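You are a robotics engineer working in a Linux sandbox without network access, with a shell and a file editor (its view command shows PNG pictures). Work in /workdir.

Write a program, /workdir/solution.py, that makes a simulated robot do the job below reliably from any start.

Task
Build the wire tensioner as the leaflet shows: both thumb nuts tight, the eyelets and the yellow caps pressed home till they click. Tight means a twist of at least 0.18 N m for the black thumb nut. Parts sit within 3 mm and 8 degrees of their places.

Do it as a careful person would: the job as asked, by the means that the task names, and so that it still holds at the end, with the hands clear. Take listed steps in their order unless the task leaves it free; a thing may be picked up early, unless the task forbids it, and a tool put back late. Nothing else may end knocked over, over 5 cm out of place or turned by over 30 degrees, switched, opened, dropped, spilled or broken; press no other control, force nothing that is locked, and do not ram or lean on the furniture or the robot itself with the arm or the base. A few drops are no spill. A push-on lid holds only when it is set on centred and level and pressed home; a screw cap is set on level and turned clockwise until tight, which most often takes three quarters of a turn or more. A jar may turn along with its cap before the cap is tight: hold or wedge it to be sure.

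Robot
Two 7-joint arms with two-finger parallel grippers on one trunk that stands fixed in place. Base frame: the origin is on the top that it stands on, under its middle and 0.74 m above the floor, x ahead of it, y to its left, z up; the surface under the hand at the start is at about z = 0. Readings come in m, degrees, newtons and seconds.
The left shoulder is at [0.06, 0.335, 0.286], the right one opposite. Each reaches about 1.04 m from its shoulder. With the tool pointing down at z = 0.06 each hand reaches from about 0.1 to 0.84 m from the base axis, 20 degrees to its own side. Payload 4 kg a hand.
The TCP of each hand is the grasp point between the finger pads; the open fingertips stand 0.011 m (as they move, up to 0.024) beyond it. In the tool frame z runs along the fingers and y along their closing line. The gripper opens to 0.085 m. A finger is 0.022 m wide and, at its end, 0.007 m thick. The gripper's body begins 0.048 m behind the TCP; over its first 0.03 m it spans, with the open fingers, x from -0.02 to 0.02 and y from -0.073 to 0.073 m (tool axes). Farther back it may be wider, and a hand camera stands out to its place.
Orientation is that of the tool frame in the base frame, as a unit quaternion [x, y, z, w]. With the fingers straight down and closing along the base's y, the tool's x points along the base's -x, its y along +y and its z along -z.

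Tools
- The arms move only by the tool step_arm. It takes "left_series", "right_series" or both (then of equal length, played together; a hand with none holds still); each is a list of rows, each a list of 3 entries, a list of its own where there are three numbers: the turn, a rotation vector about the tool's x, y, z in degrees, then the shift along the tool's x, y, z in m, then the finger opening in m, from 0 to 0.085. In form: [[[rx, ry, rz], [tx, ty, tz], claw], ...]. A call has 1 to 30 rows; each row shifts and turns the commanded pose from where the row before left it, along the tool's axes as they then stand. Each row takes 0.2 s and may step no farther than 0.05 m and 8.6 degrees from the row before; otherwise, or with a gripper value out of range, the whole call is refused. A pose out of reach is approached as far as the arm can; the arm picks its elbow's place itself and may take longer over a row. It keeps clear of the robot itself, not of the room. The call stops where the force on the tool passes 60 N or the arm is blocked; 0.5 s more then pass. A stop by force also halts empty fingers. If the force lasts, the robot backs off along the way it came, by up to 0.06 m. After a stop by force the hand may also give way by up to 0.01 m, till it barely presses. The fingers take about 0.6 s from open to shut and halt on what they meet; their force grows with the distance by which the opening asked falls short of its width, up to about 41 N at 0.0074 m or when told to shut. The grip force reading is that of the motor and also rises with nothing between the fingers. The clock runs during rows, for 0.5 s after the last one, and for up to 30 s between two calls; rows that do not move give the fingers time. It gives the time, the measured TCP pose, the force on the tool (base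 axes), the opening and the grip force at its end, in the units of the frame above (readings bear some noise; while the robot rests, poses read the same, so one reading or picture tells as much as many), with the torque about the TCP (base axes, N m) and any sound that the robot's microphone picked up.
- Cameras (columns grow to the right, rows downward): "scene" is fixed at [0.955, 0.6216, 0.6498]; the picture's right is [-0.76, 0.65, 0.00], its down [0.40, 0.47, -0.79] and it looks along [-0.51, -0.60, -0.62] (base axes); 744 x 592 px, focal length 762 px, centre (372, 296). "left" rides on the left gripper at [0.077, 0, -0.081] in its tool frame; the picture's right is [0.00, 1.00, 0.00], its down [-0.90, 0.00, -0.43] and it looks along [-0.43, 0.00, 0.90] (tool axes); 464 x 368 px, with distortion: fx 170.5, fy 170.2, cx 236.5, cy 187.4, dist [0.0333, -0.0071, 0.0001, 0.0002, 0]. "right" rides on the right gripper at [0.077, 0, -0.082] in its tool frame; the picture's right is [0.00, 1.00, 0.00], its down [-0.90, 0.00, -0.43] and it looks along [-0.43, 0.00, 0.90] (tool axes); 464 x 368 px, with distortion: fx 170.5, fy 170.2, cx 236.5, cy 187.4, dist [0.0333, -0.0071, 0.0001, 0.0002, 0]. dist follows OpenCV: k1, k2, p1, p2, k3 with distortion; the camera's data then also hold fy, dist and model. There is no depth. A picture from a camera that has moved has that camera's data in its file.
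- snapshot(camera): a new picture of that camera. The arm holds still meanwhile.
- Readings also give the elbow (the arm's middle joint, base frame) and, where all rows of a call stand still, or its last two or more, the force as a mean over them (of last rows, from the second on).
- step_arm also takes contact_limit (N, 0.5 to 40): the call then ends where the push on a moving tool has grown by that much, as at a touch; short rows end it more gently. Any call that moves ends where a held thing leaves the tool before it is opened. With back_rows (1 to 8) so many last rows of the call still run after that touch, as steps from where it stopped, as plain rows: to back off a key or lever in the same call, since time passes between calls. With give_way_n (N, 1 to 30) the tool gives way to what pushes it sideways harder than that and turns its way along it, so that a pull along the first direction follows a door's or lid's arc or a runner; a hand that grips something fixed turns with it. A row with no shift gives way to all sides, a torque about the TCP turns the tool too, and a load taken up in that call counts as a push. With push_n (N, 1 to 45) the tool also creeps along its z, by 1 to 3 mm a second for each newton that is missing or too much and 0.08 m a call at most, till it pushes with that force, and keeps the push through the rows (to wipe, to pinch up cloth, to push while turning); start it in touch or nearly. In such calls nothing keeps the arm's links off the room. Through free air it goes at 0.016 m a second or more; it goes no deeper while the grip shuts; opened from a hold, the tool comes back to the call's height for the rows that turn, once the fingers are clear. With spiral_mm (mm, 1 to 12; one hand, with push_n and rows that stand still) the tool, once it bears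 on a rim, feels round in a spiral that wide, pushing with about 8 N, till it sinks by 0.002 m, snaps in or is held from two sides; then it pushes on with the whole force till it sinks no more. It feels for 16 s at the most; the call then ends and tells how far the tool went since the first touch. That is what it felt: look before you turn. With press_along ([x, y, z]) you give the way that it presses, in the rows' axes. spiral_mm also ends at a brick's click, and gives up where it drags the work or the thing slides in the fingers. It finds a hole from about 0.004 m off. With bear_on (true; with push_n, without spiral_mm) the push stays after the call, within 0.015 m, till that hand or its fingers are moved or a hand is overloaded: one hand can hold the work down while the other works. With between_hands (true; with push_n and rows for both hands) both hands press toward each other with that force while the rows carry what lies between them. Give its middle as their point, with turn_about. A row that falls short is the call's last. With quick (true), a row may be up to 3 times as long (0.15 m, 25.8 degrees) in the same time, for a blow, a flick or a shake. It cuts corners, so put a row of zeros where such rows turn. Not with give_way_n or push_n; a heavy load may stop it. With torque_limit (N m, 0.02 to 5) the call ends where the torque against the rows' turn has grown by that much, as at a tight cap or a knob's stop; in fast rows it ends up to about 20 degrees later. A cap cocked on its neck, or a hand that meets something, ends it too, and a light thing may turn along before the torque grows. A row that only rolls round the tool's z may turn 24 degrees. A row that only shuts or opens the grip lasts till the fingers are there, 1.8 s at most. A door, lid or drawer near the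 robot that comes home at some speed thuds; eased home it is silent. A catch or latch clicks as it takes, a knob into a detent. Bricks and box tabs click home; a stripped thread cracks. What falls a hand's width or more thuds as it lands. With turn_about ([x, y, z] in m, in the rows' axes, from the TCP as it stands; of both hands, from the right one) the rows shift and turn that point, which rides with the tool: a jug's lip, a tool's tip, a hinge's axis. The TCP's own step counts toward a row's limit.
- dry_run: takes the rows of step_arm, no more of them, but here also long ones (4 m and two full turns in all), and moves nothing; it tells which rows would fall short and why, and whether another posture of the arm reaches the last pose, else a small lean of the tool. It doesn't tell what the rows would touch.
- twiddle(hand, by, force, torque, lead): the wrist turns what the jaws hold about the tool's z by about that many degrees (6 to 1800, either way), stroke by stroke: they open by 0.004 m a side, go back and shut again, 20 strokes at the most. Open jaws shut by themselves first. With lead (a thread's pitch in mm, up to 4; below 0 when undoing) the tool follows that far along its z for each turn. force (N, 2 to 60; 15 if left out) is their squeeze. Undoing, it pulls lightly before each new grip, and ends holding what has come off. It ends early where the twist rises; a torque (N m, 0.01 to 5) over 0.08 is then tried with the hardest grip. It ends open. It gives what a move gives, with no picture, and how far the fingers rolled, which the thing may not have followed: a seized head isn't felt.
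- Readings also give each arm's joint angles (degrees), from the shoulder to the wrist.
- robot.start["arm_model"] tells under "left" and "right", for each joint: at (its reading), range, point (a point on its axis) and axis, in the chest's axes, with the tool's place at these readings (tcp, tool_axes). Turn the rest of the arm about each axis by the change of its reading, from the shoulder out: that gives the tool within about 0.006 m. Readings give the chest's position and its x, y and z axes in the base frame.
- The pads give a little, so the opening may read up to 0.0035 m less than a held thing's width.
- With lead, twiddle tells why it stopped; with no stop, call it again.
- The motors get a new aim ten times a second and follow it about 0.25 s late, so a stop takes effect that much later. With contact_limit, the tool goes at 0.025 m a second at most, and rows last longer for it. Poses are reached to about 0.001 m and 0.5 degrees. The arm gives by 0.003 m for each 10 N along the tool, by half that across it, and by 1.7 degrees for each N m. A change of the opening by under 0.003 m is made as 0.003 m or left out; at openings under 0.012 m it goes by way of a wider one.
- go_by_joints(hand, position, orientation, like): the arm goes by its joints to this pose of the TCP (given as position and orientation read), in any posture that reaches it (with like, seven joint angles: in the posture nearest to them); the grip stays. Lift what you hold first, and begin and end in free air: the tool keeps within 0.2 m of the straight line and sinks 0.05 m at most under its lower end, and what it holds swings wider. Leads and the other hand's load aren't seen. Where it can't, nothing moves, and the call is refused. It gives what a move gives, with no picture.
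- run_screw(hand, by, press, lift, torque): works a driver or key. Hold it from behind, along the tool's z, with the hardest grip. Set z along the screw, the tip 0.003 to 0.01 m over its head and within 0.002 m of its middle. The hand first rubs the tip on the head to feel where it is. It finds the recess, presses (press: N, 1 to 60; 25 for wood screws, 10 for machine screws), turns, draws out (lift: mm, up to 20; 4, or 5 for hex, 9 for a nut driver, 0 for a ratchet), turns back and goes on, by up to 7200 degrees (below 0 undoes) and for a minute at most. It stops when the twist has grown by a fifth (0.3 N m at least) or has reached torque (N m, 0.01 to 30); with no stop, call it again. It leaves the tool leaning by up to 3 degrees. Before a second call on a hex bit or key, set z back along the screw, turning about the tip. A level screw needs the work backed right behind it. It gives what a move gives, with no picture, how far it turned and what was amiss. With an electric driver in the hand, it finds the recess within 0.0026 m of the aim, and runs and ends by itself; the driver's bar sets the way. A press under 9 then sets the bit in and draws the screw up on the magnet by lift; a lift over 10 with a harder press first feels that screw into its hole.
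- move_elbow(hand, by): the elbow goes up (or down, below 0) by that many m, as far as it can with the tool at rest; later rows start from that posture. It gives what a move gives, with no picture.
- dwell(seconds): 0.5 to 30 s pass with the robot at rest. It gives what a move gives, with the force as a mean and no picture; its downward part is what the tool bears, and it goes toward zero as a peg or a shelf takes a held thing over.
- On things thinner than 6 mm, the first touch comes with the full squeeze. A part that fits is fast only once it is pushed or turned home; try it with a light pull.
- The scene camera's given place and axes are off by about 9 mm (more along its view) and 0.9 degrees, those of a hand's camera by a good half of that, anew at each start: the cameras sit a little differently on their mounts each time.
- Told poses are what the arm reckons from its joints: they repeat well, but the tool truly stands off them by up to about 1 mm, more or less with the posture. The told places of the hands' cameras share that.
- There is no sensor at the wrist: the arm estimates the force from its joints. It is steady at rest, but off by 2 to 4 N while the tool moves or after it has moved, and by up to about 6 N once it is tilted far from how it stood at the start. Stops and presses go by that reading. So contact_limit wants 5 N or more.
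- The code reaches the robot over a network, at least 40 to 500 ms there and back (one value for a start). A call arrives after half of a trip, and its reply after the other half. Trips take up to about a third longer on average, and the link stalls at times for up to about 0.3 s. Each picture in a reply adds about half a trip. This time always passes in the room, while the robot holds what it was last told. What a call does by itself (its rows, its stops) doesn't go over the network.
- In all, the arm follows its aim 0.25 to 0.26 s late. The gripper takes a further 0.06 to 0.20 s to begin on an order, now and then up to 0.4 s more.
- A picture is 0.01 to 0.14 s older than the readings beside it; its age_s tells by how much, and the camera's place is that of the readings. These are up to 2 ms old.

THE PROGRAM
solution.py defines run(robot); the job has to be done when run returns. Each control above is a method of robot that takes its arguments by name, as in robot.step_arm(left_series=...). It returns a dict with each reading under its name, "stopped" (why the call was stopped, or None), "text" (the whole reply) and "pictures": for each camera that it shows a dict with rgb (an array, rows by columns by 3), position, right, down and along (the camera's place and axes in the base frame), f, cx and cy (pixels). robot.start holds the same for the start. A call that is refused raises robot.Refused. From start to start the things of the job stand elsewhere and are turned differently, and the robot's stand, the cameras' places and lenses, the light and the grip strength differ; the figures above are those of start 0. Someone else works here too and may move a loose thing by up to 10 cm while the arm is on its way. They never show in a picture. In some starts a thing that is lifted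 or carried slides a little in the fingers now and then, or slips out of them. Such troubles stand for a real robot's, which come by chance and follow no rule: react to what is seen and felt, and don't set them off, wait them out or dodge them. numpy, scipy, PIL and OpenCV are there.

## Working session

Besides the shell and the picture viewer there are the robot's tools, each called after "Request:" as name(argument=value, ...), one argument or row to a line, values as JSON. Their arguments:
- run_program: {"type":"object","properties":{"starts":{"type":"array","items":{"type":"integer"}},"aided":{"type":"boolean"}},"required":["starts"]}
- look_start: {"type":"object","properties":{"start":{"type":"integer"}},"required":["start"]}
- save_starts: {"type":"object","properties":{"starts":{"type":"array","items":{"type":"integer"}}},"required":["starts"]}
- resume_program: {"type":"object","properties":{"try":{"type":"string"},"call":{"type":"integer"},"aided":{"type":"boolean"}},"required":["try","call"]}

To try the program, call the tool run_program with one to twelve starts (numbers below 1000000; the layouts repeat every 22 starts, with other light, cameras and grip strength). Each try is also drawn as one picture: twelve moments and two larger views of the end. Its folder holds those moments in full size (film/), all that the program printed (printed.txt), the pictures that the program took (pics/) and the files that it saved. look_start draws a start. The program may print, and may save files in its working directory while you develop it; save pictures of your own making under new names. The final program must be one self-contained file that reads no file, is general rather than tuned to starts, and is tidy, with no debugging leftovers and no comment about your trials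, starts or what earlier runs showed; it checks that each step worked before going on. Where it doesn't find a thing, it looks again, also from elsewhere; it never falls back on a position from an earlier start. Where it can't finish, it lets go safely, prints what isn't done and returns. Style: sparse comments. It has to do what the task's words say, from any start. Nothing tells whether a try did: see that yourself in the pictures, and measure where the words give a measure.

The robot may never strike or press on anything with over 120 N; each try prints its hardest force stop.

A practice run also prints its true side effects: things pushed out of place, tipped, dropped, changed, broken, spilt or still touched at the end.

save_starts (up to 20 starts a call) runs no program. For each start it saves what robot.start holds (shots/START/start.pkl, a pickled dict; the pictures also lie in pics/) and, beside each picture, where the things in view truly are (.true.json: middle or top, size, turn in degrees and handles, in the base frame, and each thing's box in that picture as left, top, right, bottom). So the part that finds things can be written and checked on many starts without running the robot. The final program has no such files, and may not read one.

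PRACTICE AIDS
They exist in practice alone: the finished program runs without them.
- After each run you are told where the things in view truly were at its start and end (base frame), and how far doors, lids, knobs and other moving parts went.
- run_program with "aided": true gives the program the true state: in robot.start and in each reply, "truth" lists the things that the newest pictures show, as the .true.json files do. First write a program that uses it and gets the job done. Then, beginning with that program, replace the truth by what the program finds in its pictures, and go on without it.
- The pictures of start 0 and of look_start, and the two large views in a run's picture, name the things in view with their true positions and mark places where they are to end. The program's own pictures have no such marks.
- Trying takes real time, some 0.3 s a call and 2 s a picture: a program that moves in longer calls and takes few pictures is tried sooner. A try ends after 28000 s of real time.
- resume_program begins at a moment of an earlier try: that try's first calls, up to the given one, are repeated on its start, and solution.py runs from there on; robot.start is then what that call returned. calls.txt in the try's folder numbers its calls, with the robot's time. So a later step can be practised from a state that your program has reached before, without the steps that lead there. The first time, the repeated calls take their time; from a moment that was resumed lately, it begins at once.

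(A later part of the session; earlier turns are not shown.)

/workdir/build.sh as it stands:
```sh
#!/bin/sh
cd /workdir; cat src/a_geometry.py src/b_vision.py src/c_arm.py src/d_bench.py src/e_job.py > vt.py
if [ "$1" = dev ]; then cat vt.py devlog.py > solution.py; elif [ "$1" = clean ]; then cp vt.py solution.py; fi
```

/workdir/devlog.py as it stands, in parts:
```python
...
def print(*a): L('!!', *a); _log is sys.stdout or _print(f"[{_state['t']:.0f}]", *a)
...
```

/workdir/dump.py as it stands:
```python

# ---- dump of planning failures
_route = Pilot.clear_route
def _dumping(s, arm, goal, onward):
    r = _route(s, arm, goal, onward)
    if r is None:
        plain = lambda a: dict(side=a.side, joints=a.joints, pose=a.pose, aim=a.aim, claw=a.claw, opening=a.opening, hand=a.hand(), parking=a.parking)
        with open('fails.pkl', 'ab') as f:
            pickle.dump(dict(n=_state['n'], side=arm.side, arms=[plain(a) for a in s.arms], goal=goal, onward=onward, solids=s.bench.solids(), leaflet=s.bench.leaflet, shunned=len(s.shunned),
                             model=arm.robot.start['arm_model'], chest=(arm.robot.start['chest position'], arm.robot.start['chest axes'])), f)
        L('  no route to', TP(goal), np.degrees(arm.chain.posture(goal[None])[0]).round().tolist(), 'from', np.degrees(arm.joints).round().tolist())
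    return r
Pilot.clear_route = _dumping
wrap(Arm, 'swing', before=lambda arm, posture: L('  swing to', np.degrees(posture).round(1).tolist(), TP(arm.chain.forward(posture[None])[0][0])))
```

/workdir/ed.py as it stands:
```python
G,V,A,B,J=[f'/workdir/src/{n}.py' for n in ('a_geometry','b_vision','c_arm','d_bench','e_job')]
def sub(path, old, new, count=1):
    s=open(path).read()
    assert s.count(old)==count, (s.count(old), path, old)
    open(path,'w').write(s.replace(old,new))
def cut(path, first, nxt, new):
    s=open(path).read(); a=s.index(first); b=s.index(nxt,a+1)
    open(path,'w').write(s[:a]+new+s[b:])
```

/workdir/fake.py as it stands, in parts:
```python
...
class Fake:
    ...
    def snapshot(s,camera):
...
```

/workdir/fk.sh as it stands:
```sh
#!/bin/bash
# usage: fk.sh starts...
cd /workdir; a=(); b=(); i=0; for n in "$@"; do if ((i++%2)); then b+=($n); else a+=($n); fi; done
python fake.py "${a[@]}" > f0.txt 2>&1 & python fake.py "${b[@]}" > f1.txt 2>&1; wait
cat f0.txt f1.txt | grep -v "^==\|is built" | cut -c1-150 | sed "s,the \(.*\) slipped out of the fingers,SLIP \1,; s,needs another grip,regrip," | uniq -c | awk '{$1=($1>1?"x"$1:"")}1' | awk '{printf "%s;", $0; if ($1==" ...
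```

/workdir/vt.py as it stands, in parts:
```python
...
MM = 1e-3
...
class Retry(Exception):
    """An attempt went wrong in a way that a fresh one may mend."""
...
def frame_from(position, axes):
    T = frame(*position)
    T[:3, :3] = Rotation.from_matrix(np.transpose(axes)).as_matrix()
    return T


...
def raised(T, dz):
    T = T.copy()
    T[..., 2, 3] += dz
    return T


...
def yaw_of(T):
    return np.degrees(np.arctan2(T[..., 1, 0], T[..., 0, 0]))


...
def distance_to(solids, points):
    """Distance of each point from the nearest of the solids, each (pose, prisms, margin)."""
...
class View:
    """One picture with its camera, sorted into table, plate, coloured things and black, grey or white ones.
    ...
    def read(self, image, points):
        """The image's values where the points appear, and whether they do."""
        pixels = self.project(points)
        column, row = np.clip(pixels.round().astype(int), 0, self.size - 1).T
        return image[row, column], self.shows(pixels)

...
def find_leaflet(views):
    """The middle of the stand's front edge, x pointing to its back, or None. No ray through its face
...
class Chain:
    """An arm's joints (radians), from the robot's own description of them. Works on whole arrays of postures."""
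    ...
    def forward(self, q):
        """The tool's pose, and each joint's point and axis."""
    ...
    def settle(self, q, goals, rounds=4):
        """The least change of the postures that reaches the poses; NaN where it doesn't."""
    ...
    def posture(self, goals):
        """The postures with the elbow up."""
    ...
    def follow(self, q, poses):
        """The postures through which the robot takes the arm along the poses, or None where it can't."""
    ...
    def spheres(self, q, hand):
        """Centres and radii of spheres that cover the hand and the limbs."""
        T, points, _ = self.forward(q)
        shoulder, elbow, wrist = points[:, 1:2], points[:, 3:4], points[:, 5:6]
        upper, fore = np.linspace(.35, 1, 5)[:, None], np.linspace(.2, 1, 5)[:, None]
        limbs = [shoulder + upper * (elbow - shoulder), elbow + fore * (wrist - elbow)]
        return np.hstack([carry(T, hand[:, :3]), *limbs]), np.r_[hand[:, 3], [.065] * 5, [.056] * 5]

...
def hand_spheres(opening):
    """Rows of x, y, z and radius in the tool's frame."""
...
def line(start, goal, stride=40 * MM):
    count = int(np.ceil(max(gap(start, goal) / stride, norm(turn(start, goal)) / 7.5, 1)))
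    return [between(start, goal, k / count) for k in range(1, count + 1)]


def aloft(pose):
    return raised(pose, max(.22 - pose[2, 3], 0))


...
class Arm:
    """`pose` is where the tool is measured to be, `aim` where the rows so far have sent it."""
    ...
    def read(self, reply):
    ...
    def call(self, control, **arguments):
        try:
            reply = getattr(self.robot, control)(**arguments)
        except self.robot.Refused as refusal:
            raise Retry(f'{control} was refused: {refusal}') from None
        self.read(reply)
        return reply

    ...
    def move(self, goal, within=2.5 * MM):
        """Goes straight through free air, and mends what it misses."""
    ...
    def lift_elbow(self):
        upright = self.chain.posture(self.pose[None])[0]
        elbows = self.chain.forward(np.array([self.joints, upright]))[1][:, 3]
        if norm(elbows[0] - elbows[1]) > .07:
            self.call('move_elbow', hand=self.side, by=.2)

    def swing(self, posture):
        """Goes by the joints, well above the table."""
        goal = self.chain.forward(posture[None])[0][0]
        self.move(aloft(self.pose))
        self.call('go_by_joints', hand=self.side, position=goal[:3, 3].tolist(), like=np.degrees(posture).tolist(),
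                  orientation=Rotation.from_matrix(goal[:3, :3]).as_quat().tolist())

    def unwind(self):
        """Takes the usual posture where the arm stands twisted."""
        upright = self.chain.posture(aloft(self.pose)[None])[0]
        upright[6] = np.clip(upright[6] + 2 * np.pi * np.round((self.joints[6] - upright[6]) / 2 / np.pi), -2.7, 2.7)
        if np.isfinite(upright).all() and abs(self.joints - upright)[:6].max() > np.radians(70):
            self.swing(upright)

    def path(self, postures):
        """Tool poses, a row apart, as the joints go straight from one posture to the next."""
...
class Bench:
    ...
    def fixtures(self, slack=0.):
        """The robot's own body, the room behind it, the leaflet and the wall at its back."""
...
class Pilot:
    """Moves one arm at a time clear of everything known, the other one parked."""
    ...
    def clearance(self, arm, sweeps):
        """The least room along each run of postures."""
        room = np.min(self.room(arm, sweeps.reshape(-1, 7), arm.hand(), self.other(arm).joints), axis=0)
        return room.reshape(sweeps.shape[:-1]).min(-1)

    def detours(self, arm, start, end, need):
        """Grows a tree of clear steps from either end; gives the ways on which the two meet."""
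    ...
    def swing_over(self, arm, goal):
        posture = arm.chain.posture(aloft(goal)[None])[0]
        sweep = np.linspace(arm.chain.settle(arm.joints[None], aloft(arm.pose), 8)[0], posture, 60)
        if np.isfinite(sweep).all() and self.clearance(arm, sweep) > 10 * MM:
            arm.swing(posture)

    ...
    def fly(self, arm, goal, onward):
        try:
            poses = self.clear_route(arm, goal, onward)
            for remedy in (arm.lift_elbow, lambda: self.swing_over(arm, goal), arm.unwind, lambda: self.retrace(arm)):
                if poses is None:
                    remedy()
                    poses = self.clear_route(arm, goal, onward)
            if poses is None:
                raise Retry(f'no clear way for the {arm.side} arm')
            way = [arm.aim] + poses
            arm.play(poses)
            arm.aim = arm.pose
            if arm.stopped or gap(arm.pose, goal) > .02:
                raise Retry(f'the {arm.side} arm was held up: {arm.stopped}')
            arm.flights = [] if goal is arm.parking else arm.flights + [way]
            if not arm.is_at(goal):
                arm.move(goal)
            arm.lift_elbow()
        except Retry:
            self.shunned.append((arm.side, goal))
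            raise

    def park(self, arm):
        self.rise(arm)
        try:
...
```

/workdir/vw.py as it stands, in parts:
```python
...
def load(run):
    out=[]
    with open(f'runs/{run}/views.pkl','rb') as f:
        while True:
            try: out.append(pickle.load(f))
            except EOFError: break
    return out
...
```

```bash
cd /workdir; cat > t_route.py <<'EOF'
import pickle, sys, time, numpy as np
import vt
from vt import *
def cases(path):
    with open(path,'rb') as f:
        while True:
            try: yield pickle.load(f)
            except EOFError: return
class StubArm(Arm):
    def __init__(s,d,c):
        s.__dict__.update({k:v for k,v in d.items() if k!='hand'}); s._hand=d['hand']; s.chain=Chain(c['model'][s.side],frame_from(*c['chest'])); s.flights=[]; s.load=None
    def hand(s): return s._hand
    def allows(s,poses): return True
def pilot_of(c):
    b=Bench(); b.leaflet=c['leaflet']; b.solids=lambda without=None: list(c['solids'])
    p=Pilot.__new__(Pilot); p.bench=b; p.arms=[StubArm(d,c) for d in c['arms']]; p.shunned=[0]*c['shunned']
    return p,[a for a in p.arms if a.side==c['side']][0]
D=lambda q: np.degrees(q).round().astype(int).tolist()
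if __name__=='__main__':
    c=next(cases(sys.argv[1])); p,arm=pilot_of(c); ch=arm.chain; goal=c['goal']; onward=c['onward']
    start,end=ch.settle(arm.joints[None],arm.pose)[0],ch.posture(goal[None])[0]
    print(D(start),D(end),p.clearance(arm,start[None]),p.clearance(arm,end[None]),len(onward))
    need=min(p.clearance(arm,start[None]),np.clip(p.clearance(arm,end[None]),0,15*MM))-3*MM
    plain=[[start,end]]+[[start,ch.settle(start[None],raised(arm.pose,h),8)[0],ch.posture(raised(goal,h)[None])[0],end] for h in (.05,.12,.2)]
    for k,route in enumerate(concatenated(plain,p.detours(arm,start,end,need))):
        if not np.isfinite(route).all(): print(k,'nan'); continue
        poses=arm.path(route); q=arm.joints; T=[]
        for pose in poses:
            q=ch.settle(q[None],pose,3)[0]; T.append(q)
            if not np.isfinite(q).all(): break
        T=np.array(T); ok=ch.follow(arm.joints,poses) is not None
        fin=T[np.isfinite(T).all(1)]
        print(k,len(route),len(poses),ok,'clear',round(float(p.clearance(arm,fin))*1e3),'min j6',D(fin[:,5].min()),'j3 range',D(fin[:,2].min()),D(fin[:,2].max()),'end',D(fin[-1]))
        if k>25: break
EOF
python t_route.py runs/063_start237/fails.pkl
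```

```text
[19, 69, -7, 43, 41, 30, -48] [16, 52, 0, 86, -40, 73, 142] 0.023226787745952604 0.027344887554645536 0
0 2 24 True clear -83 min j6 35 j3 range -71 -10 end [-16, 75, -71, 84, 25, 66, 89]
1 4 29 True clear -80 min j6 33 j3 range -72 -8 end [-16, 74, -69, 84, 23, 65, 91]
2 4 33 True clear -73 min j6 34 j3 range -72 -8 end [-15, 72, -66, 84, 19, 64, 94]
3 4 36 True clear -60 min j6 35 j3 range -69 -9 end [-14, 69, -60, 85, 13, 63, 99]
4 3 27 True clear -82 min j6 34 j3 range -70 -9 end [-16, 75, -70, 84, 24, 65, 90]
5 3 29 True clear -82 min j6 34 j3 range -70 -9 end [-16, 75, -70, 84, 25, 65, 90]
6 3 27 True clear -79 min j6 33 j3 range -69 -9 end [-16, 74, -69, 84, 23, 65, 91]
7 3 30 True clear -78 min j6 33 j3 range -68 -9 end [-16, 74, -68, 84, 22, 65, 92]
8 3 35 True clear -87 min j6 32 j3 range -73 -8 end [-17, 77, -73, 84, 28, 66, 88]
9 3 38 True clear -74 min j6 32 j3 range -66 -9 end [-15, 73, -66, 84, 20, 64, 94]
10 4 29 True clear -79 min j6 33 j3 range -69 -9 end [-16, 74, -69, 84, 23, 65, 92]
11 4 40 True clear -74 min j6 32 j3 range -66 -9 end [-15, 73, -66, 84, 20, 64, 94]
12 4 31 True clear -78 min j6 32 j3 range -68 -9 end [-16, 74, -68, 84, 22, 65, 92]
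13 4 32 True clear -82 min j6 33 j3 range -70 -9 end [-16, 75, -70, 84, 24, 65, 90]
14 4 33 True clear -76 min j6 32 j3 range -67 -9 end [-15, 73, -67, 84, 21, 64, 93]
15 4 35 True clear -85 min j6 32 j3 range -73 -9 end [-14, 70, -62, 85, 15, 63, 98]
16 5 33 True clear -82 min j6 34 j3 range -70 -9 end [-16, 75, -70, 84, 25, 65, 90]
17 5 35 True clear -76 min j6 33 j3 range -67 -9 end [-16, 73, -67, 84, 21, 64, 93]
18 5 37 True clear -81 min j6 34 j3 range -70 -9 end [-16, 75, -70, 84, 24, 65, 90]
19 5 35 True clear -80 min j6 33 j3 range -69 -9 end [-16, 74, -69, 84, 23, 65, 91]
20 5 37 True clear -82 min j6 33 j3 range -70 -9 end [-16, 75, -70, 84, 25, 65, 90]
21 5 45 True clear -72 min j6 29 j3 range -66 -5 end [-15, 72, -66, 84, 19, 64, 94]
22 5 35 True clear -79 min j6 33 j3 range -69 -9 end [-16, 74, -69, 84, 23, 65, 91]
23 5 32 True clear -79 min j6 33 j3 range -69 -9 end [-16, 74, -69, 84, 23, 65, 91]
24 5 33 True clear -79 min j6 33 j3 range -69 -9 end [-16, 74, -69, 84, 23, 65, 92]
25 5 33 True clear -85 min j6 34 j3 range -72 -9 end [-17, 76, -72, 84, 26, 66, 89]
26 6 43 True clear -80 min j6 33 j3 range -69 -9 end [-16, 74, -69, 84, 23, 65, 91]
```

```bash
cd /workdir; cat > t_sw.py <<'EOF'
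from t_route import *
c=next(cases('runs/063_start237/fails.pkl')); p,arm=pilot_of(c); ch=arm.chain; goal=c['goal']
a=ch.settle(arm.joints[None],aloft(arm.pose),8)[0]; b=ch.posture(aloft(goal)[None])[0]
T=ch.forward(np.linspace(a,b,21))[0]; P=T[:,:3,3]; u=(P[-1]-P[0])/norm(P[-1]-P[0])
print(D(a),D(b)); print('z',(P[:,2]*1e3).round()); print('off',(norm(np.cross(P-P[0],u),axis=1)*1e3).round())
q=a
for pose in line(T[0],T[-1]):
    q=ch.settle(q[None],pose,3)[0]; print((pose[:3,3]*1e3).round(),round(float(yaw_of(pose))),D(q), round(float(p.clearance(arm,q[None]))*1e3))
EOF
python t_sw.py; grep -h -B1 "go_by_joints" runs/05[0-3]*/log.txt runs/04[6-9]*/log.txt | grep go_by | awk '{print $1,$2}' | wc -l
```

```text
[18, 63, -13, 35, 38, 44, -38] [16, 41, 0, 81, -38, 86, 132]
z [220. 205. 192. 179. 168. 158. 150. 143. 138. 135. 134. 135. 137. 141.
 147. 155. 165. 177. 190. 204. 220.]
off [ 0. 15. 29. 42. 54. 64. 73. 80. 85. 89. 90. 90. 87. 83. 76. 68. 58. 46.
 32. 17.  0.]
[890.  80. 220.] -8 [14, 57, -17, 49, 38, 35, -34] 25
[862.  77. 220.] -15 [9, 53, -21, 59, 38, 28, -27] 27
[835.  74. 220.] -23 [4, 51, -28, 66, 38, 25, -19] 27
[808.  71. 220.] -30 [-2, 50, -36, 71, 37, 23, -10] 20
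[781.  68. 220.] -38 [-9, 51, -44, 75, 37, 23, -1] -16
[754.  64. 220.] -45 [-14, 53, -53, 78, 36, 25, 8] -49
[726.  61. 220.] -53 [-19, 55, -60, 80, 36, 28, 16] -79
[699.  58. 220.] -60 [-22, 58, -66, 81, 36, 32, 24] -103
[672.  55. 220.] -68 [-25, 61, -72, 82, 35, 37, 32] -121
[645.  52. 220.] -75 [-26, 63, -76, 82, 35, 42, 38] -134
[618.  49. 220.] -83 [-27, 65, -79, 82, 34, 48, 45] -141
[590.  46. 220.] -90 [-27, 67, -82, 81, 33, 53, 50] -144
[563.  43. 220.] -98 [-26, 69, -84, 81, 33, 58, 55] -143
[536.  40. 220.] -105 [-25, 70, -86, 80, 32, 63, 60] -138
[509.  37. 220.] -113 [-24, 71, -88, 80, 32, 68, 64] -130
[482.  33. 220.] -120 [-22, 72, -89, 80, 31, 72, 68] -120
[454.  30. 220.] -128 [-20, 73, -90, 79, 31, 76, 72] -107
[427.  27. 220.] -135 [-17, 73, -91, 79, 31, 80, 75] -91
15
```

```bash
cd /workdir; cat > t_unw.py <<'EOF'
import pickle,glob,os,numpy as np
from vt import *
D=lambda q: np.degrees(q).round().astype(int).tolist()
class R: pass
for n in sorted(int(os.path.basename(p)) for p in glob.glob('shots/*')):
    r=R(); r.start=pickle.load(open(f'shots/{n}/start.pkl','rb'))
    leaf=find_leaflet([View(p) for p in r.start['pictures'].values()])
    b=Bench(); b.leaflet=leaf
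    for side in('left','right'):
        a=Arm(r,side); got=[]; a.swing=got.append; a.unwind()
        if got:
            S=np.linspace(a.joints,got[0],41); P=a.chain.forward(S)[0][:,:3,3]
            c,rad=a.chain.spheres(S,hand_spheres(.085))
            print(n,side,D(a.joints),D(got[0]),'z',round(P[0,2]*1e3),'sag',round((min(P[0,2],P[-1,2])-P[:,2].min())*1e3),'off',round(norm(P-P[0],axis=1).max()*1e3),'room',round(float((distance_to(b.fixtures(),c)-rad).min())*1e3), leaf is not None and (leaf[:2,3].round(2).tolist(),round(float(yaw_of(leaf)))))
EOF
python t_unw.py
```

```text
3 left [-52, 34, -88, 92, 34, 88, 142] [1, 10, 0, 93, 0, 77, 155] z 319 sag 42 off 46 room 36 ([0.57, -0.07], 2)
5 right [-36, 35, -74, 92, 34, 79, 138] [8, 17, 0, 94, 0, 69, 155] z 265 sag 32 off 37 room 35 ([0.58, -0.16], 2)
6 left [-56, 34, -92, 91, 34, 90, 144] [-1, 8, 0, 93, 0, 79, 155] z 334 sag 43 off 48 room 37 ([0.56, 0.13], 1)
7 left [-40, 24, -80, 97, 24, 80, 136] [17, 7, 0, 98, 0, 75, 155] z 310 sag 28 off 30 room 44 ([0.55, -0.22], -93)
8 left [-39, 38, -76, 97, 38, 76, 136] [7, 17, 0, 99, 0, 64, 155] z 238 sag 35 off 43 room 34 ([0.54, 0.2], 0)
9 left [110, -37, 74, 97, 36, 94, 143] [-6, 5, 0, 95, 0, 80, 155] z 343 sag 0 off 98 room 34 ([0.55, 0.14], -5)
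11 left [-41, 39, -84, 92, 39, 85, 134] [7, 15, 0, 93, 0, 72, 155] z 285 sag 42 off 49 room 32 ([0.39, -0.26], -86)
25 left [-39, 32, -73, 92, 31, 80, 143] [7, 15, 0, 94, 0, 71, 155] z 283 sag 30 off 33 room 38 ([0.62, -0.1], -3)
28 left [-38, 33, -72, 94, 32, 77, 141] [7, 16, 0, 95, 0, 69, 155] z 266 sag 30 off 34 room 37 ([0.56, 0.13], 1)
33 left [118, -28, 76, 102, 27, 86, 134] [11, 2, 0, 100, 0, 78, 155] z 332 sag 0 off 62 room 41 ([0.45, -0.24], -95)
35 right [-42, 40, -85, 93, 40, 84, 134] [6, 15, 0, 95, 0, 70, 155] z 275 sag 43 off 51 room 32 ([0.58, -0.04], -2)
82 left [-35, 29, -83, 94, 29, 83, 129] [19, 9, 0, 96, 0, 75, 155] z 312 sag 34 off 36 room 40 ([0.52, -0.23], -88)
```

```bash
cd /workdir; tail -4 runs/063_start237/calls.txt; python - <<'EOF'
from ed import *
sub(A,"""    return raised(pose, max(.22 - pose[2, 3], 0))""","""    return raised(pose, np.maximum(.22 - pose[..., 2, 3], 0))""")
cut(A,"    def swing(self, posture):","    def unwind(self):",'''    def legs(self, posture):
        """Postures well above the table on the way to this one, close together: on a long leg the robot
        would pick a way of its own."""
        start = self.chain.settle(self.joints[None], aloft(self.pose), 8)[0]
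        if not np.isfinite([start, posture]).all():
            return np.full((2, 7), np.nan)
        stops = np.linspace(start, posture, 2 + int(abs(posture - start).max() / np.radians(40)))
        return self.chain.settle(stops, aloft(self.chain.forward(stops)[0]), 8)

    def swing(self, legs):
        self.move(aloft(self.pose))
        for goal, posture in zip(self.chain.forward(legs)[0][1:], np.degrees(legs[1:])):
            self.call('go_by_joints', hand=self.side, position=goal[:3, 3].tolist(), like=posture.tolist(),
                      orientation=Rotation.from_matrix(goal[:3, :3]).as_quat().tolist())
            if self.stopped:
                raise Retry(f'the {self.side} arm was held up: {self.stopped}')

''')
sub(A,"""        if np.isfinite(upright).all() and abs(self.joints - upright)[:6].max() > np.radians(70):
            self.swing(upright)""","""        legs = self.legs(upright)
        if np.isfinite(legs).all() and abs(self.joints - upright)[:6].max() > np.radians(70):
            self.swing(legs)""")
sub(B,"""        posture = arm.chain.posture(aloft(goal)[None])[0]
        sweep = np.linspace(arm.chain.settle(arm.joints[None], aloft(arm.pose), 8)[0], posture, 60)
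        if np.isfinite(sweep).all() and self.clearance(arm, sweep) > 10 * MM:
            arm.swing(posture)""","""        legs = arm.legs(arm.chain.posture(aloft(goal)[None])[0])
        if np.isfinite(legs).all() and self.clearance(arm, np.linspace(legs[:-1], legs[1:], 15)).min() > 10 * MM:
            arm.swing(legs)""")
sub(B,"""            self.shunned.append((arm.side, goal))
            raise
""","""            self.shunned.append((arm.side, goal))
            if 'blocked' in (arm.stopped or ''):
                arm.lift_elbow()
            raise
""")
EOF
./build.sh; cat > t_sw.py <<'EOF'
from t_route import *
c=next(cases('runs/063_start237/fails.pkl')); p,arm=pilot_of(c); ch=arm.chain; goal=c['goal']
legs=arm.legs(ch.posture(aloft(goal)[None])[0])
def show(legs):
  for a,b in zip(legs,legs[1:]):
    S=np.linspace(a,b,21); T=ch.forward(S)[0]; tr=ch.follow(a,line(T[0],T[-1]))
    print(D(a),D(b),'sag',round((min(T[0,2,3],T[-1,2,3])-T[:,2,3].min())*1e3),'joint room',round(float(p.clearance(arm,S))*1e3),'line room',tr is not None and round(float(p.clearance(arm,tr))*1e3))
show(legs); print()
st=np.linspace(legs[0],legs[-1],3); st=ch.settle(st,aloft(ch.forward(st)[0]),8); show(st)
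print(np.degrees(st).round(2).tolist()); print(np.degrees(legs).round(2).tolist())
m=c['model']; open('m237.txt','w').write(repr(m))
EOF
python t_sw.py
```

```text
115 138.4 s step_arm
116 139.4 s step_arm
117 153.3 s step_arm
118 159.4 s go_by_joints
[18, 63, -13, 35, 38, 44, -38] [17, 57, -12, 38, 22, 60, -1] sag 2 joint room 24 line room 24
[17, 57, -12, 38, 22, 60, -1] [17, 51, -8, 44, 7, 72, 31] sag 3 joint room 26 line room 26
[17, 51, -8, 44, 7, 72, 31] [17, 46, -5, 54, -8, 81, 62] sag 3 joint room 28 line room 28
[17, 46, -5, 54, -8, 81, 62] [16, 42, -2, 67, -23, 84, 95] sag 4 joint room 30 line room 31
[16, 42, -2, 67, -23, 84, 95] [16, 41, 0, 81, -38, 86, 132] sag 3 joint room 32 line room 32

[18, 63, -13, 35, 38, 44, -38] [17, 48, -7, 49, 0, 77, 47] sag 17 joint room 24 line room 25
[17, 48, -7, 49, 0, 77, 47] [16, 41, 0, 81, -38, 86, 132] sag 23 joint room 29 line room 3
[[17.53, 63.04, -13.45, 35.09, 37.92, 43.64, -37.71], [16.95, 48.48, -6.66, 48.91, -0.36, 77.11, 46.53], [15.74, 40.79, 0.12, 81.03, -38.27, 85.53, 132.04]]
[[17.53, 63.04, -13.45, 35.09, 37.92, 43.64, -37.71], [17.31, 57.0, -11.67, 38.12, 21.8, 59.51, -1.35], [17.13, 51.23, -8.31, 44.31, 6.95, 72.4, 30.96], [16.73, 45.96, -5.15, 54.4, -7.72, 80.57, 62.16], [16.21, 42.09, -2.45, 67.24, -22.76, 84.28, 95.02], [15.74, 40.79, 0.12, 81.03, -38.27, 85.53, 132.04]]Traceback (most recent call last):
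  File "<stdin>", line 25, in <module>
  File "/workdir/ed.py", line 4, in sub
    assert s.count(old)==count, (s.count(old), path, old)
           ^^^^^^^^^^^^^^^^^^^
AssertionError: (0, '/workdir/src/d_bench.py', '        posture = arm.chain.posture(aloft(goal)[None])[0]\n        sweep = np.linspace(arm.chain.settle(arm.joints[None], aloft(arm.pose), 8)[0], posture, 60)\n        if np.isfinite(sweep).all() and self.clearance(arm, sweep) > 10 * MM:\n            arm.swing(posture)')
```

```bash
cd /workdir; python - <<'EOF'
from ed import *
sub(J,"""        posture = arm.chain.posture(aloft(goal)[None])[0]
        sweep = np.linspace(arm.chain.settle(arm.joints[None], aloft(arm.pose), 8)[0], posture, 60)
        if np.isfinite(sweep).all() and self.clearance(arm, sweep) > 10 * MM:
            arm.swing(posture)""","""        legs = arm.legs(arm.chain.posture(aloft(goal)[None])[0])
        if np.isfinite(legs).all() and self.clearance(arm, np.linspace(legs[:-1], legs[1:], 15)).min() > 10 * MM:
            arm.swing(legs)""")
sub(J,"""            self.shunned.append((arm.side, goal))
            raise
""","""            self.shunned.append((arm.side, goal))
            if 'blocked' in (arm.stopped or ''):
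                arm.lift_elbow()
            raise
""")
EOF
./build.sh; diff src_057/c_arm.py src/c_arm.py; diff src_057/e_job.py src/e_job.py
sed -i 's/a.swing=got.append; a.unwind()/a.swing=got.append; a.unwind()/' t_unw.py
python - <<'EOF'
import pickle,glob,os,numpy as np
from vt import *
D=lambda q: np.degrees(q).round().astype(int).tolist()
class R: pass
for n in sorted(int(os.path.basename(p)) for p in glob.glob('shots/*')):
    r=R(); r.start=pickle.load(open(f'shots/{n}/start.pkl','rb'))
    for side in('left','right'):
        a=Arm(r,side); got=[]; a.swing=got.append; a.unwind()
        if got:
            T=a.chain.forward(got[0])[0]
            print(n,side,[D(q) for q in got[0]],(T[:,2,3]*1e3).round())
EOF
```

```text
113c113
<     return raised(pose, max(.22 - pose[2, 3], 0))
---
>     return raised(pose, np.maximum(.22 - pose[..., 2, 3], 0))
274,276c274,283
<     def swing(self, posture):
<         """Goes by the joints, well above the table."""
<         goal = self.chain.forward(posture[None])[0][0]
---
>     def legs(self, posture):
>         """Postures well above the table on the way to this one, close together: on a long leg the robot
>         would pick a way of its own."""
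>         start = self.chain.settle(self.joints[None], aloft(self.pose), 8)[0]
>         if not np.isfinite([start, posture]).all():
>             return np.full((2, 7), np.nan)
>         stops = np.linspace(start, posture, 2 + int(abs(posture - start).max() / np.radians(40)))
>         return self.chain.settle(stops, aloft(self.chain.forward(stops)[0]), 8)
> 
>     def swing(self, legs):
278,279c285,289
<         self.call('go_by_joints', hand=self.side, position=goal[:3, 3].tolist(), like=np.degrees(posture).tolist(),
<                   orientation=Rotation.from_matrix(goal[:3, :3]).as_quat().tolist())
---
>         for goal, posture in zip(self.chain.forward(legs)[0][1:], np.degrees(legs[1:])):
>             self.call('go_by_joints', hand=self.side, position=goal[:3, 3].tolist(), like=posture.tolist(),
>                       orientation=Rotation.from_matrix(goal[:3, :3]).as_quat().tolist())
>             if self.stopped:
>                 raise Retry(f'the {self.side} arm was held up: {self.stopped}')
285,286c295,297
<         if np.isfinite(upright).all() and abs(self.joints - upright)[:6].max() > np.radians(70):
<             self.swing(upright)
---
>         legs = self.legs(upright)
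>         if np.isfinite(legs).all() and abs(self.joints - upright)[:6].max() > np.radians(70):
>             self.swing(legs)
150,153c150,152
<         posture = arm.chain.posture(aloft(goal)[None])[0]
<         sweep = np.linspace(arm.chain.settle(arm.joints[None], aloft(arm.pose), 8)[0], posture, 60)
<         if np.isfinite(sweep).all() and self.clearance(arm, sweep) > 10 * MM:
<             arm.swing(posture)
---
>         legs = arm.legs(arm.chain.posture(aloft(goal)[None])[0])
>         if np.isfinite(legs).all() and self.clearance(arm, np.linspace(legs[:-1], legs[1:], 15)).min() > 10 * MM:
>             arm.swing(legs)
183a183,184
>             if 'blocked' in (arm.stopped or ''):
>                 arm.lift_elbow()
3 left [[-52, 34, -88, 92, 34, 88, 142], [-34, 26, -59, 92, 23, 84, 146], [-16, 18, -29, 93, 11, 80, 150], [1, 10, 0, 93, 0, 77, 155]] [318. 280. 283. 318.]
5 right [[-36, 35, -74, 92, 34, 79, 138], [-14, 26, -37, 93, 17, 74, 146], [8, 17, 0, 94, 0, 69, 155]] [265. 233. 265.]
6 left [[-56, 33, -92, 91, 34, 90, 144], [-38, 25, -61, 92, 22, 86, 147], [-19, 16, -30, 92, 11, 83, 151], [-1, 8, 0, 93, 0, 79, 155]] [334. 293. 296. 333.]
7 left [[-40, 24, -80, 97, 24, 80, 136], [-21, 19, -53, 97, 16, 78, 142], [-2, 13, -27, 98, 8, 76, 148], [17, 7, 0, 98, 0, 75, 155]] [310. 283. 286. 310.]
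8 left [[-39, 38, -76, 97, 38, 76, 136], [-16, 26, -38, 97, 18, 72, 146], [7, 17, 0, 99, 0, 64, 155]] [238. 220. 238.]
9 left [[110, -37, 74, 97, 35, 94, 143], [71, -23, 49, 96, 24, 89, 147], [32, -9, 25, 96, 12, 85, 151], [-6, 5, 0, 95, 0, 80, 155]] [343. 423. 414. 343.]
11 left [[-41, 39, -85, 91, 39, 85, 134], [-25, 31, -56, 92, 26, 81, 141], [-9, 23, -28, 92, 13, 77, 148], [7, 15, 0, 93, 0, 72, 155]] [286. 247. 249. 286.]
25 left [[-39, 32, -73, 92, 31, 79, 143], [-16, 23, -37, 93, 15, 75, 149], [7, 15, 0, 94, 0, 71, 155]] [283. 254. 283.]
28 left [[-38, 33, -72, 94, 32, 77, 141], [-16, 25, -36, 95, 16, 73, 148], [7, 16, 0, 95, 0, 69, 155]] [266. 236. 266.]
33 left [[118, -28, 76, 102, 27, 86, 134], [82, -18, 50, 101, 18, 83, 141], [47, -8, 25, 101, 9, 81, 148], [11, 2, 0, 100, 0, 78, 155]] [332. 385. 379. 332.]
35 right [[-42, 40, -85, 93, 40, 84, 134], [-26, 32, -56, 94, 27, 79, 141], [-10, 23, -28, 94, 13, 75, 148], [6, 15, 0, 95, 0, 70, 155]] [275. 236. 238. 275.]
82 left [[-35, 29, -83, 94, 29, 83, 129], [-17, 22, -55, 95, 19, 81, 138], [1, 16, -28, 95, 10, 78, 146], [19, 9, 0, 96, 0, 75, 155]] [313. 281. 284. 313.]
```

```bash
cd /workdir; sed -i "s/^wrap(Arm, 'swing'.*/wrap(Arm, 'swing', before=lambda arm, legs: L('  swing', np.degrees(legs).round().astype(int).tolist()))/" dump.py; ./build.sh dev; cat dump.py >> solution.py; (TROUBLE=1 ./fk.sh 9 17) 2>&1 | tail -5
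```

```text
x3 * go_by_joints; * moved pulley; RESULT 9 ok t 1060 calls 485 pics 88 cpu 39 [];
 * on the plate; SLIP eyelet; * moved lever; * on the plate; * lies 90; SLIP nut; the thumb nut over the wheel has not stayed on; RESULT 17 ok t 1153 calls 561 pics 104 cpu 46 [];
```

Request:
run_program(
  starts=[237,9,33,6],
)

```text
start 237: the program ran to its end; ended at 1087 s after 660 calls; force stops 0; side effects: none; picture: runs/064_start237/film.png
truly, at the start (base frame, m): tensioner plate middle [0.536, -0.167, 0.029], turned -143.0 degrees; steel pressure disc middle [0.546, 0.023, 0.004], turned 108.0 degrees; white wiper pad middle [0.404, 0.071, 0.005], turned 28.0 degrees; white wiper pad middle [0.295, -0.236, 0.005], turned -167.0 degrees; steel pressure disc middle [0.343, 0.112, 0.004], turned 96.0 degrees; tension wheel middle [0.283, -0.11, 0.008], turned 4.0 degrees; orange dancer arm middle [0.758, -0.226, 0.016], turned 60.0 degrees; pink guide pulley middle [0.522, 0.151, 0.006], turned 154.0 degrees; pink guide pulley middle [0.837, -0.169, 0.006], turned 171.0 degrees; black thumb nut middle [0.45, 0.166, 0.008], turned 101.0 degrees; black thumb nut middle [0.341, 0.056, 0.008], turned 68.0 degrees; yellow retaining cap middle [0.764, 0.203, 0.007], turned -177.0 degrees; yellow retaining cap middle [0.456, 0.063, 0.007], turned 73.0 degrees; yellow retaining cap middle [0.753, -0.123, 0.007], turned 79.0 degrees; red wire eyelet middle [0.622, 0.032, 0.007], turned -14.0 degrees; red wire eyelet middle [0.931, 0.083, 0.007], turned -90.0 degrees
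truly, at the end (base frame, m): tensioner plate middle [0.535, -0.167, 0.029], turned -143.0 degrees; steel pressure disc middle [0.573, -0.094, 0.018], turned 100.0 degrees; white wiper pad middle [0.573, -0.094, 0.027], turned 5.0 degrees; white wiper pad middle [0.573, -0.094, 0.037], turned -142.0 degrees; steel pressure disc middle [0.573, -0.094, 0.046], turned 60.0 degrees; tension wheel middle [0.563, -0.184, 0.022], turned 57.0 degrees; orange dancer arm middle [0.473, -0.227, 0.028], turned 162.0 degrees; pink guide pulley middle [0.486, -0.152, 0.02], turned 132.0 degrees; pink guide pulley middle [0.432, -0.213, 0.029], turned -87.0 degrees; black thumb nut middle [0.573, -0.094, 0.058], turned 87.0 degrees; black thumb nut middle [0.562, -0.184, 0.039], turned 32.0 degrees; yellow retaining cap middle [0.513, -0.24, 0.029], turned 40.0 degrees; yellow retaining cap middle [0.485, -0.152, 0.033], turned 56.0 degrees; yellow retaining cap middle [0.432, -0.213, 0.042], turned -147.0 degrees; red wire eyelet middle [0.619, -0.059, 0.023], turned -143.0 degrees; red wire eyelet middle [0.46, -0.287, 0.023], turned 38.0 degrees
[55] the fingers missed the eyelet
[1087] the tensioner is built

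start 9: the program ran to its end; ended at 1221 s after 663 calls; force stops 0; side effects: none; picture: runs/064_start9/film.png
truly, at the start (base frame, m): tensioner plate middle [0.245, 0.1, 0.029], turned -90.0 degrees; steel pressure disc middle [0.178, 0.305, 0.004], turned -104.0 degrees; white wiper pad middle [0.465, 0.16, 0.005], turned -174.0 degrees; white wiper pad middle [0.21, 0.459, 0.005], turned -97.0 degrees; steel pressure disc middle [0.242, 0.335, 0.004], turned 67.0 degrees; tension wheel middle [0.341, 0.336, 0.008], turned -179.0 degrees; orange dancer arm middle [0.107, 0.102, 0.016], turned -105.0 degrees; pink guide pulley middle [0.377, -0.212, 0.006], turned -123.0 degrees; pink guide pulley middle [0.386, 0.086, 0.006], turned -141.0 degrees; black thumb nut middle [0.476, 0.328, 0.008], turned -161.0 degrees; black thumb nut middle [0.477, 0.043, 0.008], turned 159.0 degrees; yellow retaining cap middle [0.405, 0.2, 0.007], turned 146.0 degrees; yellow retaining cap middle [0.25, -0.159, 0.007], turned -49.0 degrees; red wire eyelet middle [0.1, 0.005, 0.007], turned 110.0 degrees; red wire eyelet middle [0.177, -0.11, 0.007], turned -103.0 degrees; leaflet middle [0.637, 0.133, 0.133], turned -95.0 degrees
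truly, at the end (base frame, m): tensioner plate middle [0.245, 0.1, 0.029], turned -90.0 degrees; steel pressure disc middle [0.21, 0.175, 0.046], turned -13.0 degrees; tension wheel middle [0.276, 0.112, 0.022], turned 76.0 degrees; orange dancer arm middle [0.256, 0.015, 0.028], turned -147.0 degrees; pink guide pulley middle [0.203, 0.07, 0.02], turned -166.0 degrees; pink guide pulley middle [0.22, -0.009, 0.029], turned -179.0 degrees; black thumb nut middle [0.275, 0.112, 0.039], turned -72.0 degrees; black thumb nut middle [0.211, 0.175, 0.058], turned 59.0 degrees; yellow retaining cap middle [0.203, 0.07, 0.033], turned 160.0 degrees; yellow retaining cap middle [0.29, 0.038, 0.029], turned -23.0 degrees; yellow retaining cap middle [0.219, -0.008, 0.042], turned -78.0 degrees; red wire eyelet middle [0.295, -0.032, 0.024], turned -90.0 degrees; red wire eyelet middle [0.211, 0.232, 0.023], turned -91.0 degrees
[1221] the tensioner is built

start 33: the program ran to its end; ended at 1013 s after 607 calls; force stops 0; side effects: none; picture: runs/064_start33/film.png
truly, at the start (base frame, m): tensioner plate middle [0.45, 0.055, 0.029], turned -180.0 degrees; steel pressure disc middle [0.514, -0.15, 0.004], turned -68.0 degrees; white wiper pad middle [0.675, 0.058, 0.005], turned -124.0 degrees; white wiper pad middle [0.66, -0.077, 0.005], turned -31.0 degrees; steel pressure disc middle [0.698, 0.207, 0.004], turned -180.0 degrees; tension wheel middle [0.554, -0.077, 0.008], turned -6.0 degrees; orange dancer arm middle [0.16, 0.168, 0.016], turned -150.0 degrees; pink guide pulley middle [0.251, 0.094, 0.006], turned -50.0 degrees; pink guide pulley middle [0.194, 0.001, 0.006], turned -73.0 degrees; black thumb nut middle [0.754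, 0.009, 0.008], turned 72.0 degrees; black thumb nut middle [0.822, 0.099, 0.008], turned -39.0 degrees; yellow retaining cap middle [0.25, -0.058, 0.007], turned -165.0 degrees; yellow retaining cap middle [0.33, 0.24, 0.007], turned 75.0 degrees; yellow retaining cap middle [0.39, 0.157, 0.007], turned -174.0 degrees; red wire eyelet middle [0.427, 0.222, 0.007], turned 111.0 degrees; red wire eyelet middle [0.627, -0.156, 0.007], turned 51.0 degrees
truly, at the end (base frame, m): tensioner plate middle [0.45, 0.056, 0.029], turned -180.0 degrees; steel pressure disc middle [0.525, 0.091, 0.018], turned -37.0 degrees; white wiper pad middle [0.525, 0.091, 0.037], turned -120.0 degrees; white wiper pad middle [0.525, 0.09, 0.027], turned -23.0 degrees; steel pressure disc middle [0.525, 0.091, 0.046], turned 166.0 degrees; tension wheel middle [0.463, 0.026, 0.022], turned 9.0 degrees; orange dancer arm middle [0.365, 0.045, 0.028], turned 124.0 degrees; pink guide pulley middle [0.421, 0.097, 0.02], turned -66.0 degrees; pink guide pulley middle [0.341, 0.081, 0.029], turned -38.0 degrees; black thumb nut middle [0.525, 0.091, 0.058], turned -31.0 degrees; black thumb nut middle [0.462, 0.026, 0.039], turned -157.0 degrees; yellow retaining cap middle [0.341, 0.082, 0.042], turned -144.0 degrees; yellow retaining cap middle [0.42, 0.098, 0.033], turned 61.0 degrees; yellow retaining cap middle [0.388, 0.01, 0.029], turned 156.0 degrees; red wire eyelet middle [0.318, 0.006, 0.023], turned 0.0 degrees; red wire eyelet middle [0.582, 0.091, 0.023], turned -180.0 degrees
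[122] the eyelet needs another grip
[189] the fingers missed the disc
[1012] the tensioner is built

start 6: the program ran to its end; ended at 1012 s after 643 calls; force stops 0; side effects: none; picture: runs/064_start6/film.png
truly, at the start (base frame, m): tensioner plate middle [0.3, -0.022, 0.029], turned -102.0 degrees; steel pressure disc middle [0.353, 0.288, 0.004], turned 14.0 degrees; white wiper pad middle [0.155, 0.131, 0.005], turned -37.0 degrees; white wiper pad middle [0.291, 0.347, 0.005], turned 97.0 degrees; steel pressure disc middle [0.478, 0.233, 0.004], turned -176.0 degrees; tension wheel middle [0.401, 0.37, 0.008], turned -169.0 degrees; orange dancer arm middle [0.208, -0.289, 0.016], turned -156.0 degrees; pink guide pulley middle [0.148, -0.043, 0.006], turned 102.0 degrees; pink guide pulley middle [0.463, -0.147, 0.006], turned 170.0 degrees; black thumb nut middle [0.529, 0.22, 0.008], turned 90.0 degrees; black thumb nut middle [0.282, 0.254, 0.008], turned 96.0 degrees; yellow retaining cap middle [0.497, 0.019, 0.007], turned -119.0 degrees; yellow retaining cap middle [0.529, -0.019, 0.007], turned -32.0 degrees; yellow retaining cap middle [0.347, -0.314, 0.007], turned -81.0 degrees; red wire eyelet middle [0.464, -0.229, 0.007], turned -56.0 degrees; red wire eyelet middle [0.505, -0.091, 0.007], turned 20.0 degrees
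truly, at the end (base frame, m): tensioner plate middle [0.3, -0.022, 0.029], turned -102.0 degrees; steel pressure disc middle [0.281, 0.058, 0.018], turned 19.0 degrees; white wiper pad middle [0.281, 0.058, 0.027], turned -41.0 degrees; white wiper pad middle [0.281, 0.058, 0.037], turned 142.0 degrees; steel pressure disc middle [0.281, 0.058, 0.046], turned -141.0 degrees; tension wheel middle [0.332, -0.017, 0.022], turned -107.0 degrees; orange dancer arm middle [0.292, -0.107, 0.028], turned -160.0 degrees; pink guide pulley middle [0.251, -0.123, 0.029], turned 33.0 degrees; pink guide pulley middle [0.253, -0.044, 0.02], turned 159.0 degrees; black thumb nut middle [0.331, -0.017, 0.039], turned -177.0 degrees; black thumb nut middle [0.281, 0.058, 0.058], turned 63.0 degrees; yellow retaining cap middle [0.331, -0.092, 0.029], turned -144.0 degrees; yellow retaining cap middle [0.252, -0.043, 0.033], turned -43.0 degrees; yellow retaining cap middle [0.251, -0.122, 0.042], turned -89.0 degrees; red wire eyelet middle [0.322, -0.162, 0.023], turned 79.0 degrees; red wire eyelet middle [0.292, 0.114, 0.023], turned -101.0 degrees
[77] the eyelet needs another grip
[133] the eyelet needs another grip
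[1012] the tensioner is built
```

```bash
cd /workdir; ./build.sh clean; for r in runs/064_*; do echo == $r; grep -h "swing\|go_by_joints\|no route\|leant" $r/log.txt | cut -c1-330; done
```

```text
== runs/064_start237
== runs/064_start33
[1 0s]   swing [[118, -28, 76, 102, 27, 86, 134], [82, -18, 50, 101, 18, 83, 141], [47, -8, 25, 101, 9, 81, 148], [11, 2, 0, 100, 0, 78, 155]]
[3 4s]     go_by_joints {} (354.9,278.7,384.4 y-174.2) F [0.5, 1.5, 0.1] op 0.0851 q [81, -18, 50, 101, 18, 83, 142] []
[4 6s]     go_by_joints {} (354.4,269.5,379.0 y-170.6) F [0.1, 0.2, 1.5] op 0.0851 q [46, -8, 25, 101, 9, 81, 148] []
[5 8s]     go_by_joints {} (374.3,267.8,332.1 y-165.6) F [0.0, 0.4, 0.9] op 0.0851 q [18, 2, 7, 101, 0, 78, 155] []
[78 122s]   no route to (445,175,87 h111 t55) [29.0, 57.0, 0.0, 85.0, -72.0, 58.0, 135.0] from [46.0, 62.0, -29.0, 47.0, 26.0, 76.0, -50.0]
[78 122s]   no route to (445,175,87 h111 t55) [29.0, 57.0, 0.0, 85.0, -72.0, 58.0, 135.0] from [46.0, 62.0, -29.0, 47.0, 26.0, 76.0, -50.0]
[78 122s]   swing [[48, 58, -30, 32, 25, 93, -46], [45, 55, -24, 39, 7, 90, -14], [41, 52, -18, 49, -11, 85, 18], [37, 49, -12, 60, -29, 78, 51], [33, 46, -6, 72, -46, 71, 84], [29, 45, 0, 82, -64, 64, 118]]
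[80 138s]     go_by_joints {} (397.2,206.0,220.8 y46.6) F [1.4, 0.9, 0.0] op 0.0353 q [45, 55, -24, 39, 7, 91, -14] []
[81 140s]     go_by_joints {} (370.0,197.8,220.6 y69.0) F [-0.9, 1.1, -0.6] op 0.0353 q [41, 52, -19, 49, -10, 85, 18] []
[82 142s]     go_by_joints {} (362.9,194.6,220.5 y82.4) F [1.1, 2.0, 1.9] op 0.0353 q [36, 49, -13, 60, -28, 78, 50] []
[83 145s]     go_by_joints {} (387.5,191.5,220.8 y92.3) F [0.8, 1.3, 0.8] op 0.0353 q [32, 47, -9, 71, -44, 70, 83] []
[84 148s]     go_by_joints {} (445.6,174.6,219.8 y111.2) F [-1.1, 1.5, -0.3] op 0.0353 q [28, 45, -2, 82, -63, 63, 118] []
== runs/064_start6
[1 0s]   swing [[-56, 33, -92, 91, 34, 90, 144], [-38, 25, -61, 92, 22, 86, 147], [-19, 16, -30, 92, 11, 83, 151], [-1, 8, 0, 93, 0, 79, 155]]
[3 3s]     go_by_joints {} (416.2,324.2,293.2 y-173.4) F [0.0, -0.6, 1.5] op 0.0852 q [-38, 25, -61, 92, 22, 86, 148] []
[4 5s]     go_by_joints {} (415.7,326.2,296.4 y-163.7) F [-0.7, -1.8, 0.1] op 0.0852 q [-20, 16, -31, 92, 11, 82, 151] []
[5 7s]     go_by_joints {} (427.7,336.0,333.4 y-153.4) F [1.1, -2.4, 0.4] op 0.0852 q [-2, 8, -1, 93, 0, 79, 154] []
== runs/064_start9
[1 0s]   swing [[110, -37, 74, 97, 35, 94, 143], [71, -23, 49, 96, 24, 89, 147], [32, -9, 25, 96, 12, 85, 151], [-6, 5, 0, 95, 0, 80, 155]]
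[3 4s]     go_by_joints {} (362.1,376.4,423.0 y-167.8) F [1.3, 2.0, 0.1] op 0.0852 q [71, -23, 49, 96, 24, 89, 147] []
[4 7s]     go_by_joints {} (366.7,355.7,414.5 y-159.3) F [0.9, 1.2, 0.2] op 0.0852 q [32, -9, 24, 96, 12, 85, 151] []
[5 10s]     go_by_joints {} (402.9,366.4,343.5 y-148.4) F [-1.0, 1.6, -0.1] op 0.0852 q [-6, 5, 1, 95, 0, 80, 155] []
```

```bash
cd /workdir; cp vt.py solution.py; python - <<'EOF'
m=open('m237.txt').read()
open('solution.py','a').write(f'''

def run(robot):
    start = dict(robot.start); start['arm_model'] = {m}
    start['pictures'] = {{c: robot.snapshot(camera=c)['pictures'][c] for c in ('left', 'right', 'scene')}}
    robot.start = start
    arm = Arm(robot, 'left'); arm.claw = 0
    call = arm.call
    def logged(control, **k):
        r = call(control, **k)
        print(control, np.degrees(arm.joints).round().tolist(), r['left_elbow'], [x for x in r['text'].splitlines() if 'leant' in x or 'stopped' in x])
        return r
    arm.call = logged
    arm.swing(arm.legs(np.radians([15.7, 40.8, 0.1, 81.0, -38.3, 85.5, 132.0])))
''')
EOF
python -c "import ast;ast.parse(open('/workdir/solution.py').read())"
```

```text
(no output)
```

Request:
resume_program(
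  try="063_start237",
  call=116,
)

```text
start 237: the program ran to its end; ended at 155 s after 9 calls; force stops 0; side effects: wt eyelet is still touched; picture: runs/065_start237/film.png
truly, at the start (base frame, m): tensioner plate middle [0.536, -0.167, 0.029], turned -143.0 degrees; steel pressure disc middle [0.546, 0.023, 0.004], turned 108.0 degrees; white wiper pad middle [0.404, 0.071, 0.005], turned 28.0 degrees; white wiper pad middle [0.295, -0.236, 0.005], turned -167.0 degrees; steel pressure disc middle [0.343, 0.112, 0.004], turned 96.0 degrees; tension wheel middle [0.283, -0.11, 0.008], turned 4.0 degrees; orange dancer arm middle [0.758, -0.226, 0.016], turned 60.0 degrees; pink guide pulley middle [0.522, 0.151, 0.006], turned 154.0 degrees; pink guide pulley middle [0.837, -0.169, 0.006], turned 171.0 degrees; black thumb nut middle [0.45, 0.166, 0.008], turned 101.0 degrees; black thumb nut middle [0.341, 0.056, 0.008], turned 68.0 degrees; yellow retaining cap middle [0.764, 0.203, 0.007], turned -177.0 degrees; yellow retaining cap middle [0.456, 0.063, 0.007], turned 73.0 degrees; yellow retaining cap middle [0.753, -0.123, 0.007], turned 79.0 degrees; red wire eyelet middle [0.622, 0.032, 0.007], turned -14.0 degrees; red wire eyelet middle [0.931, 0.083, 0.007], turned -90.0 degrees
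truly, at the end (base frame, m): tensioner plate middle [0.536, -0.167, 0.029], turned -142.0 degrees; steel pressure disc middle [0.546, 0.023, 0.004], turned 108.0 degrees; white wiper pad middle [0.404, 0.071, 0.005], turned 28.0 degrees; white wiper pad middle [0.295, -0.236, 0.005], turned -167.0 degrees; steel pressure disc middle [0.343, 0.112, 0.004], turned 96.0 degrees; tension wheel middle [0.283, -0.11, 0.008], turned 4.0 degrees; orange dancer arm middle [0.758, -0.226, 0.016], turned 60.0 degrees; pink guide pulley middle [0.522, 0.151, 0.006], turned 154.0 degrees; pink guide pulley middle [0.837, -0.169, 0.006], turned 171.0 degrees; black thumb nut middle [0.45, 0.166, 0.008], turned 101.0 degrees; black thumb nut middle [0.341, 0.056, 0.008], turned 68.0 degrees; yellow retaining cap middle [0.764, 0.203, 0.007], turned -177.0 degrees; yellow retaining cap middle [0.456, 0.063, 0.007], turned 73.0 degrees; yellow retaining cap middle [0.753, -0.123, 0.007], turned 79.0 degrees; red wire eyelet middle [0.619, -0.059, 0.023], turned -142.0 degrees; red wire eyelet middle [0.419, 0.019, 0.2], turned 157.0 degrees
step_arm [17.0, 63.0, -14.0, 34.0, 39.0, 44.0, -38.0] [0.42, 0.223, 0.476] []
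go_by_joints [18.0, 57.0, -11.0, 38.0, 21.0, 60.0, -1.0] [0.3978, 0.2291, 0.516] []
go_by_joints [17.0, 52.0, -10.0, 44.0, 8.0, 73.0, 30.0] [0.376, 0.2399, 0.548] []
go_by_joints [16.0, 46.0, -6.0, 54.0, -7.0, 81.0, 62.0] [0.353, 0.2501, 0.5769] []
go_by_joints [15.0, 42.0, -4.0, 67.0, -22.0, 84.0, 94.0] [0.334, 0.2601, 0.5979] []
go_by_joints [14.0, 41.0, -3.0, 81.0, -37.0, 84.0, 131.0] [0.329, 0.269, 0.6041] []
```

```bash
cd /workdir; ./build.sh clean; cp -r src src_066; cp solution.py solution_066.py; awk 'length>120' solution.py; grep -n "truth\|open(\|pickle\|_state\|sleep" solution.py; python -m pyflakes solution.py 2>&1 | head; python -c "import solution"; wc -l solution.py
```

```text
python3.13: No module named pyflakes
2102 solution.py
```

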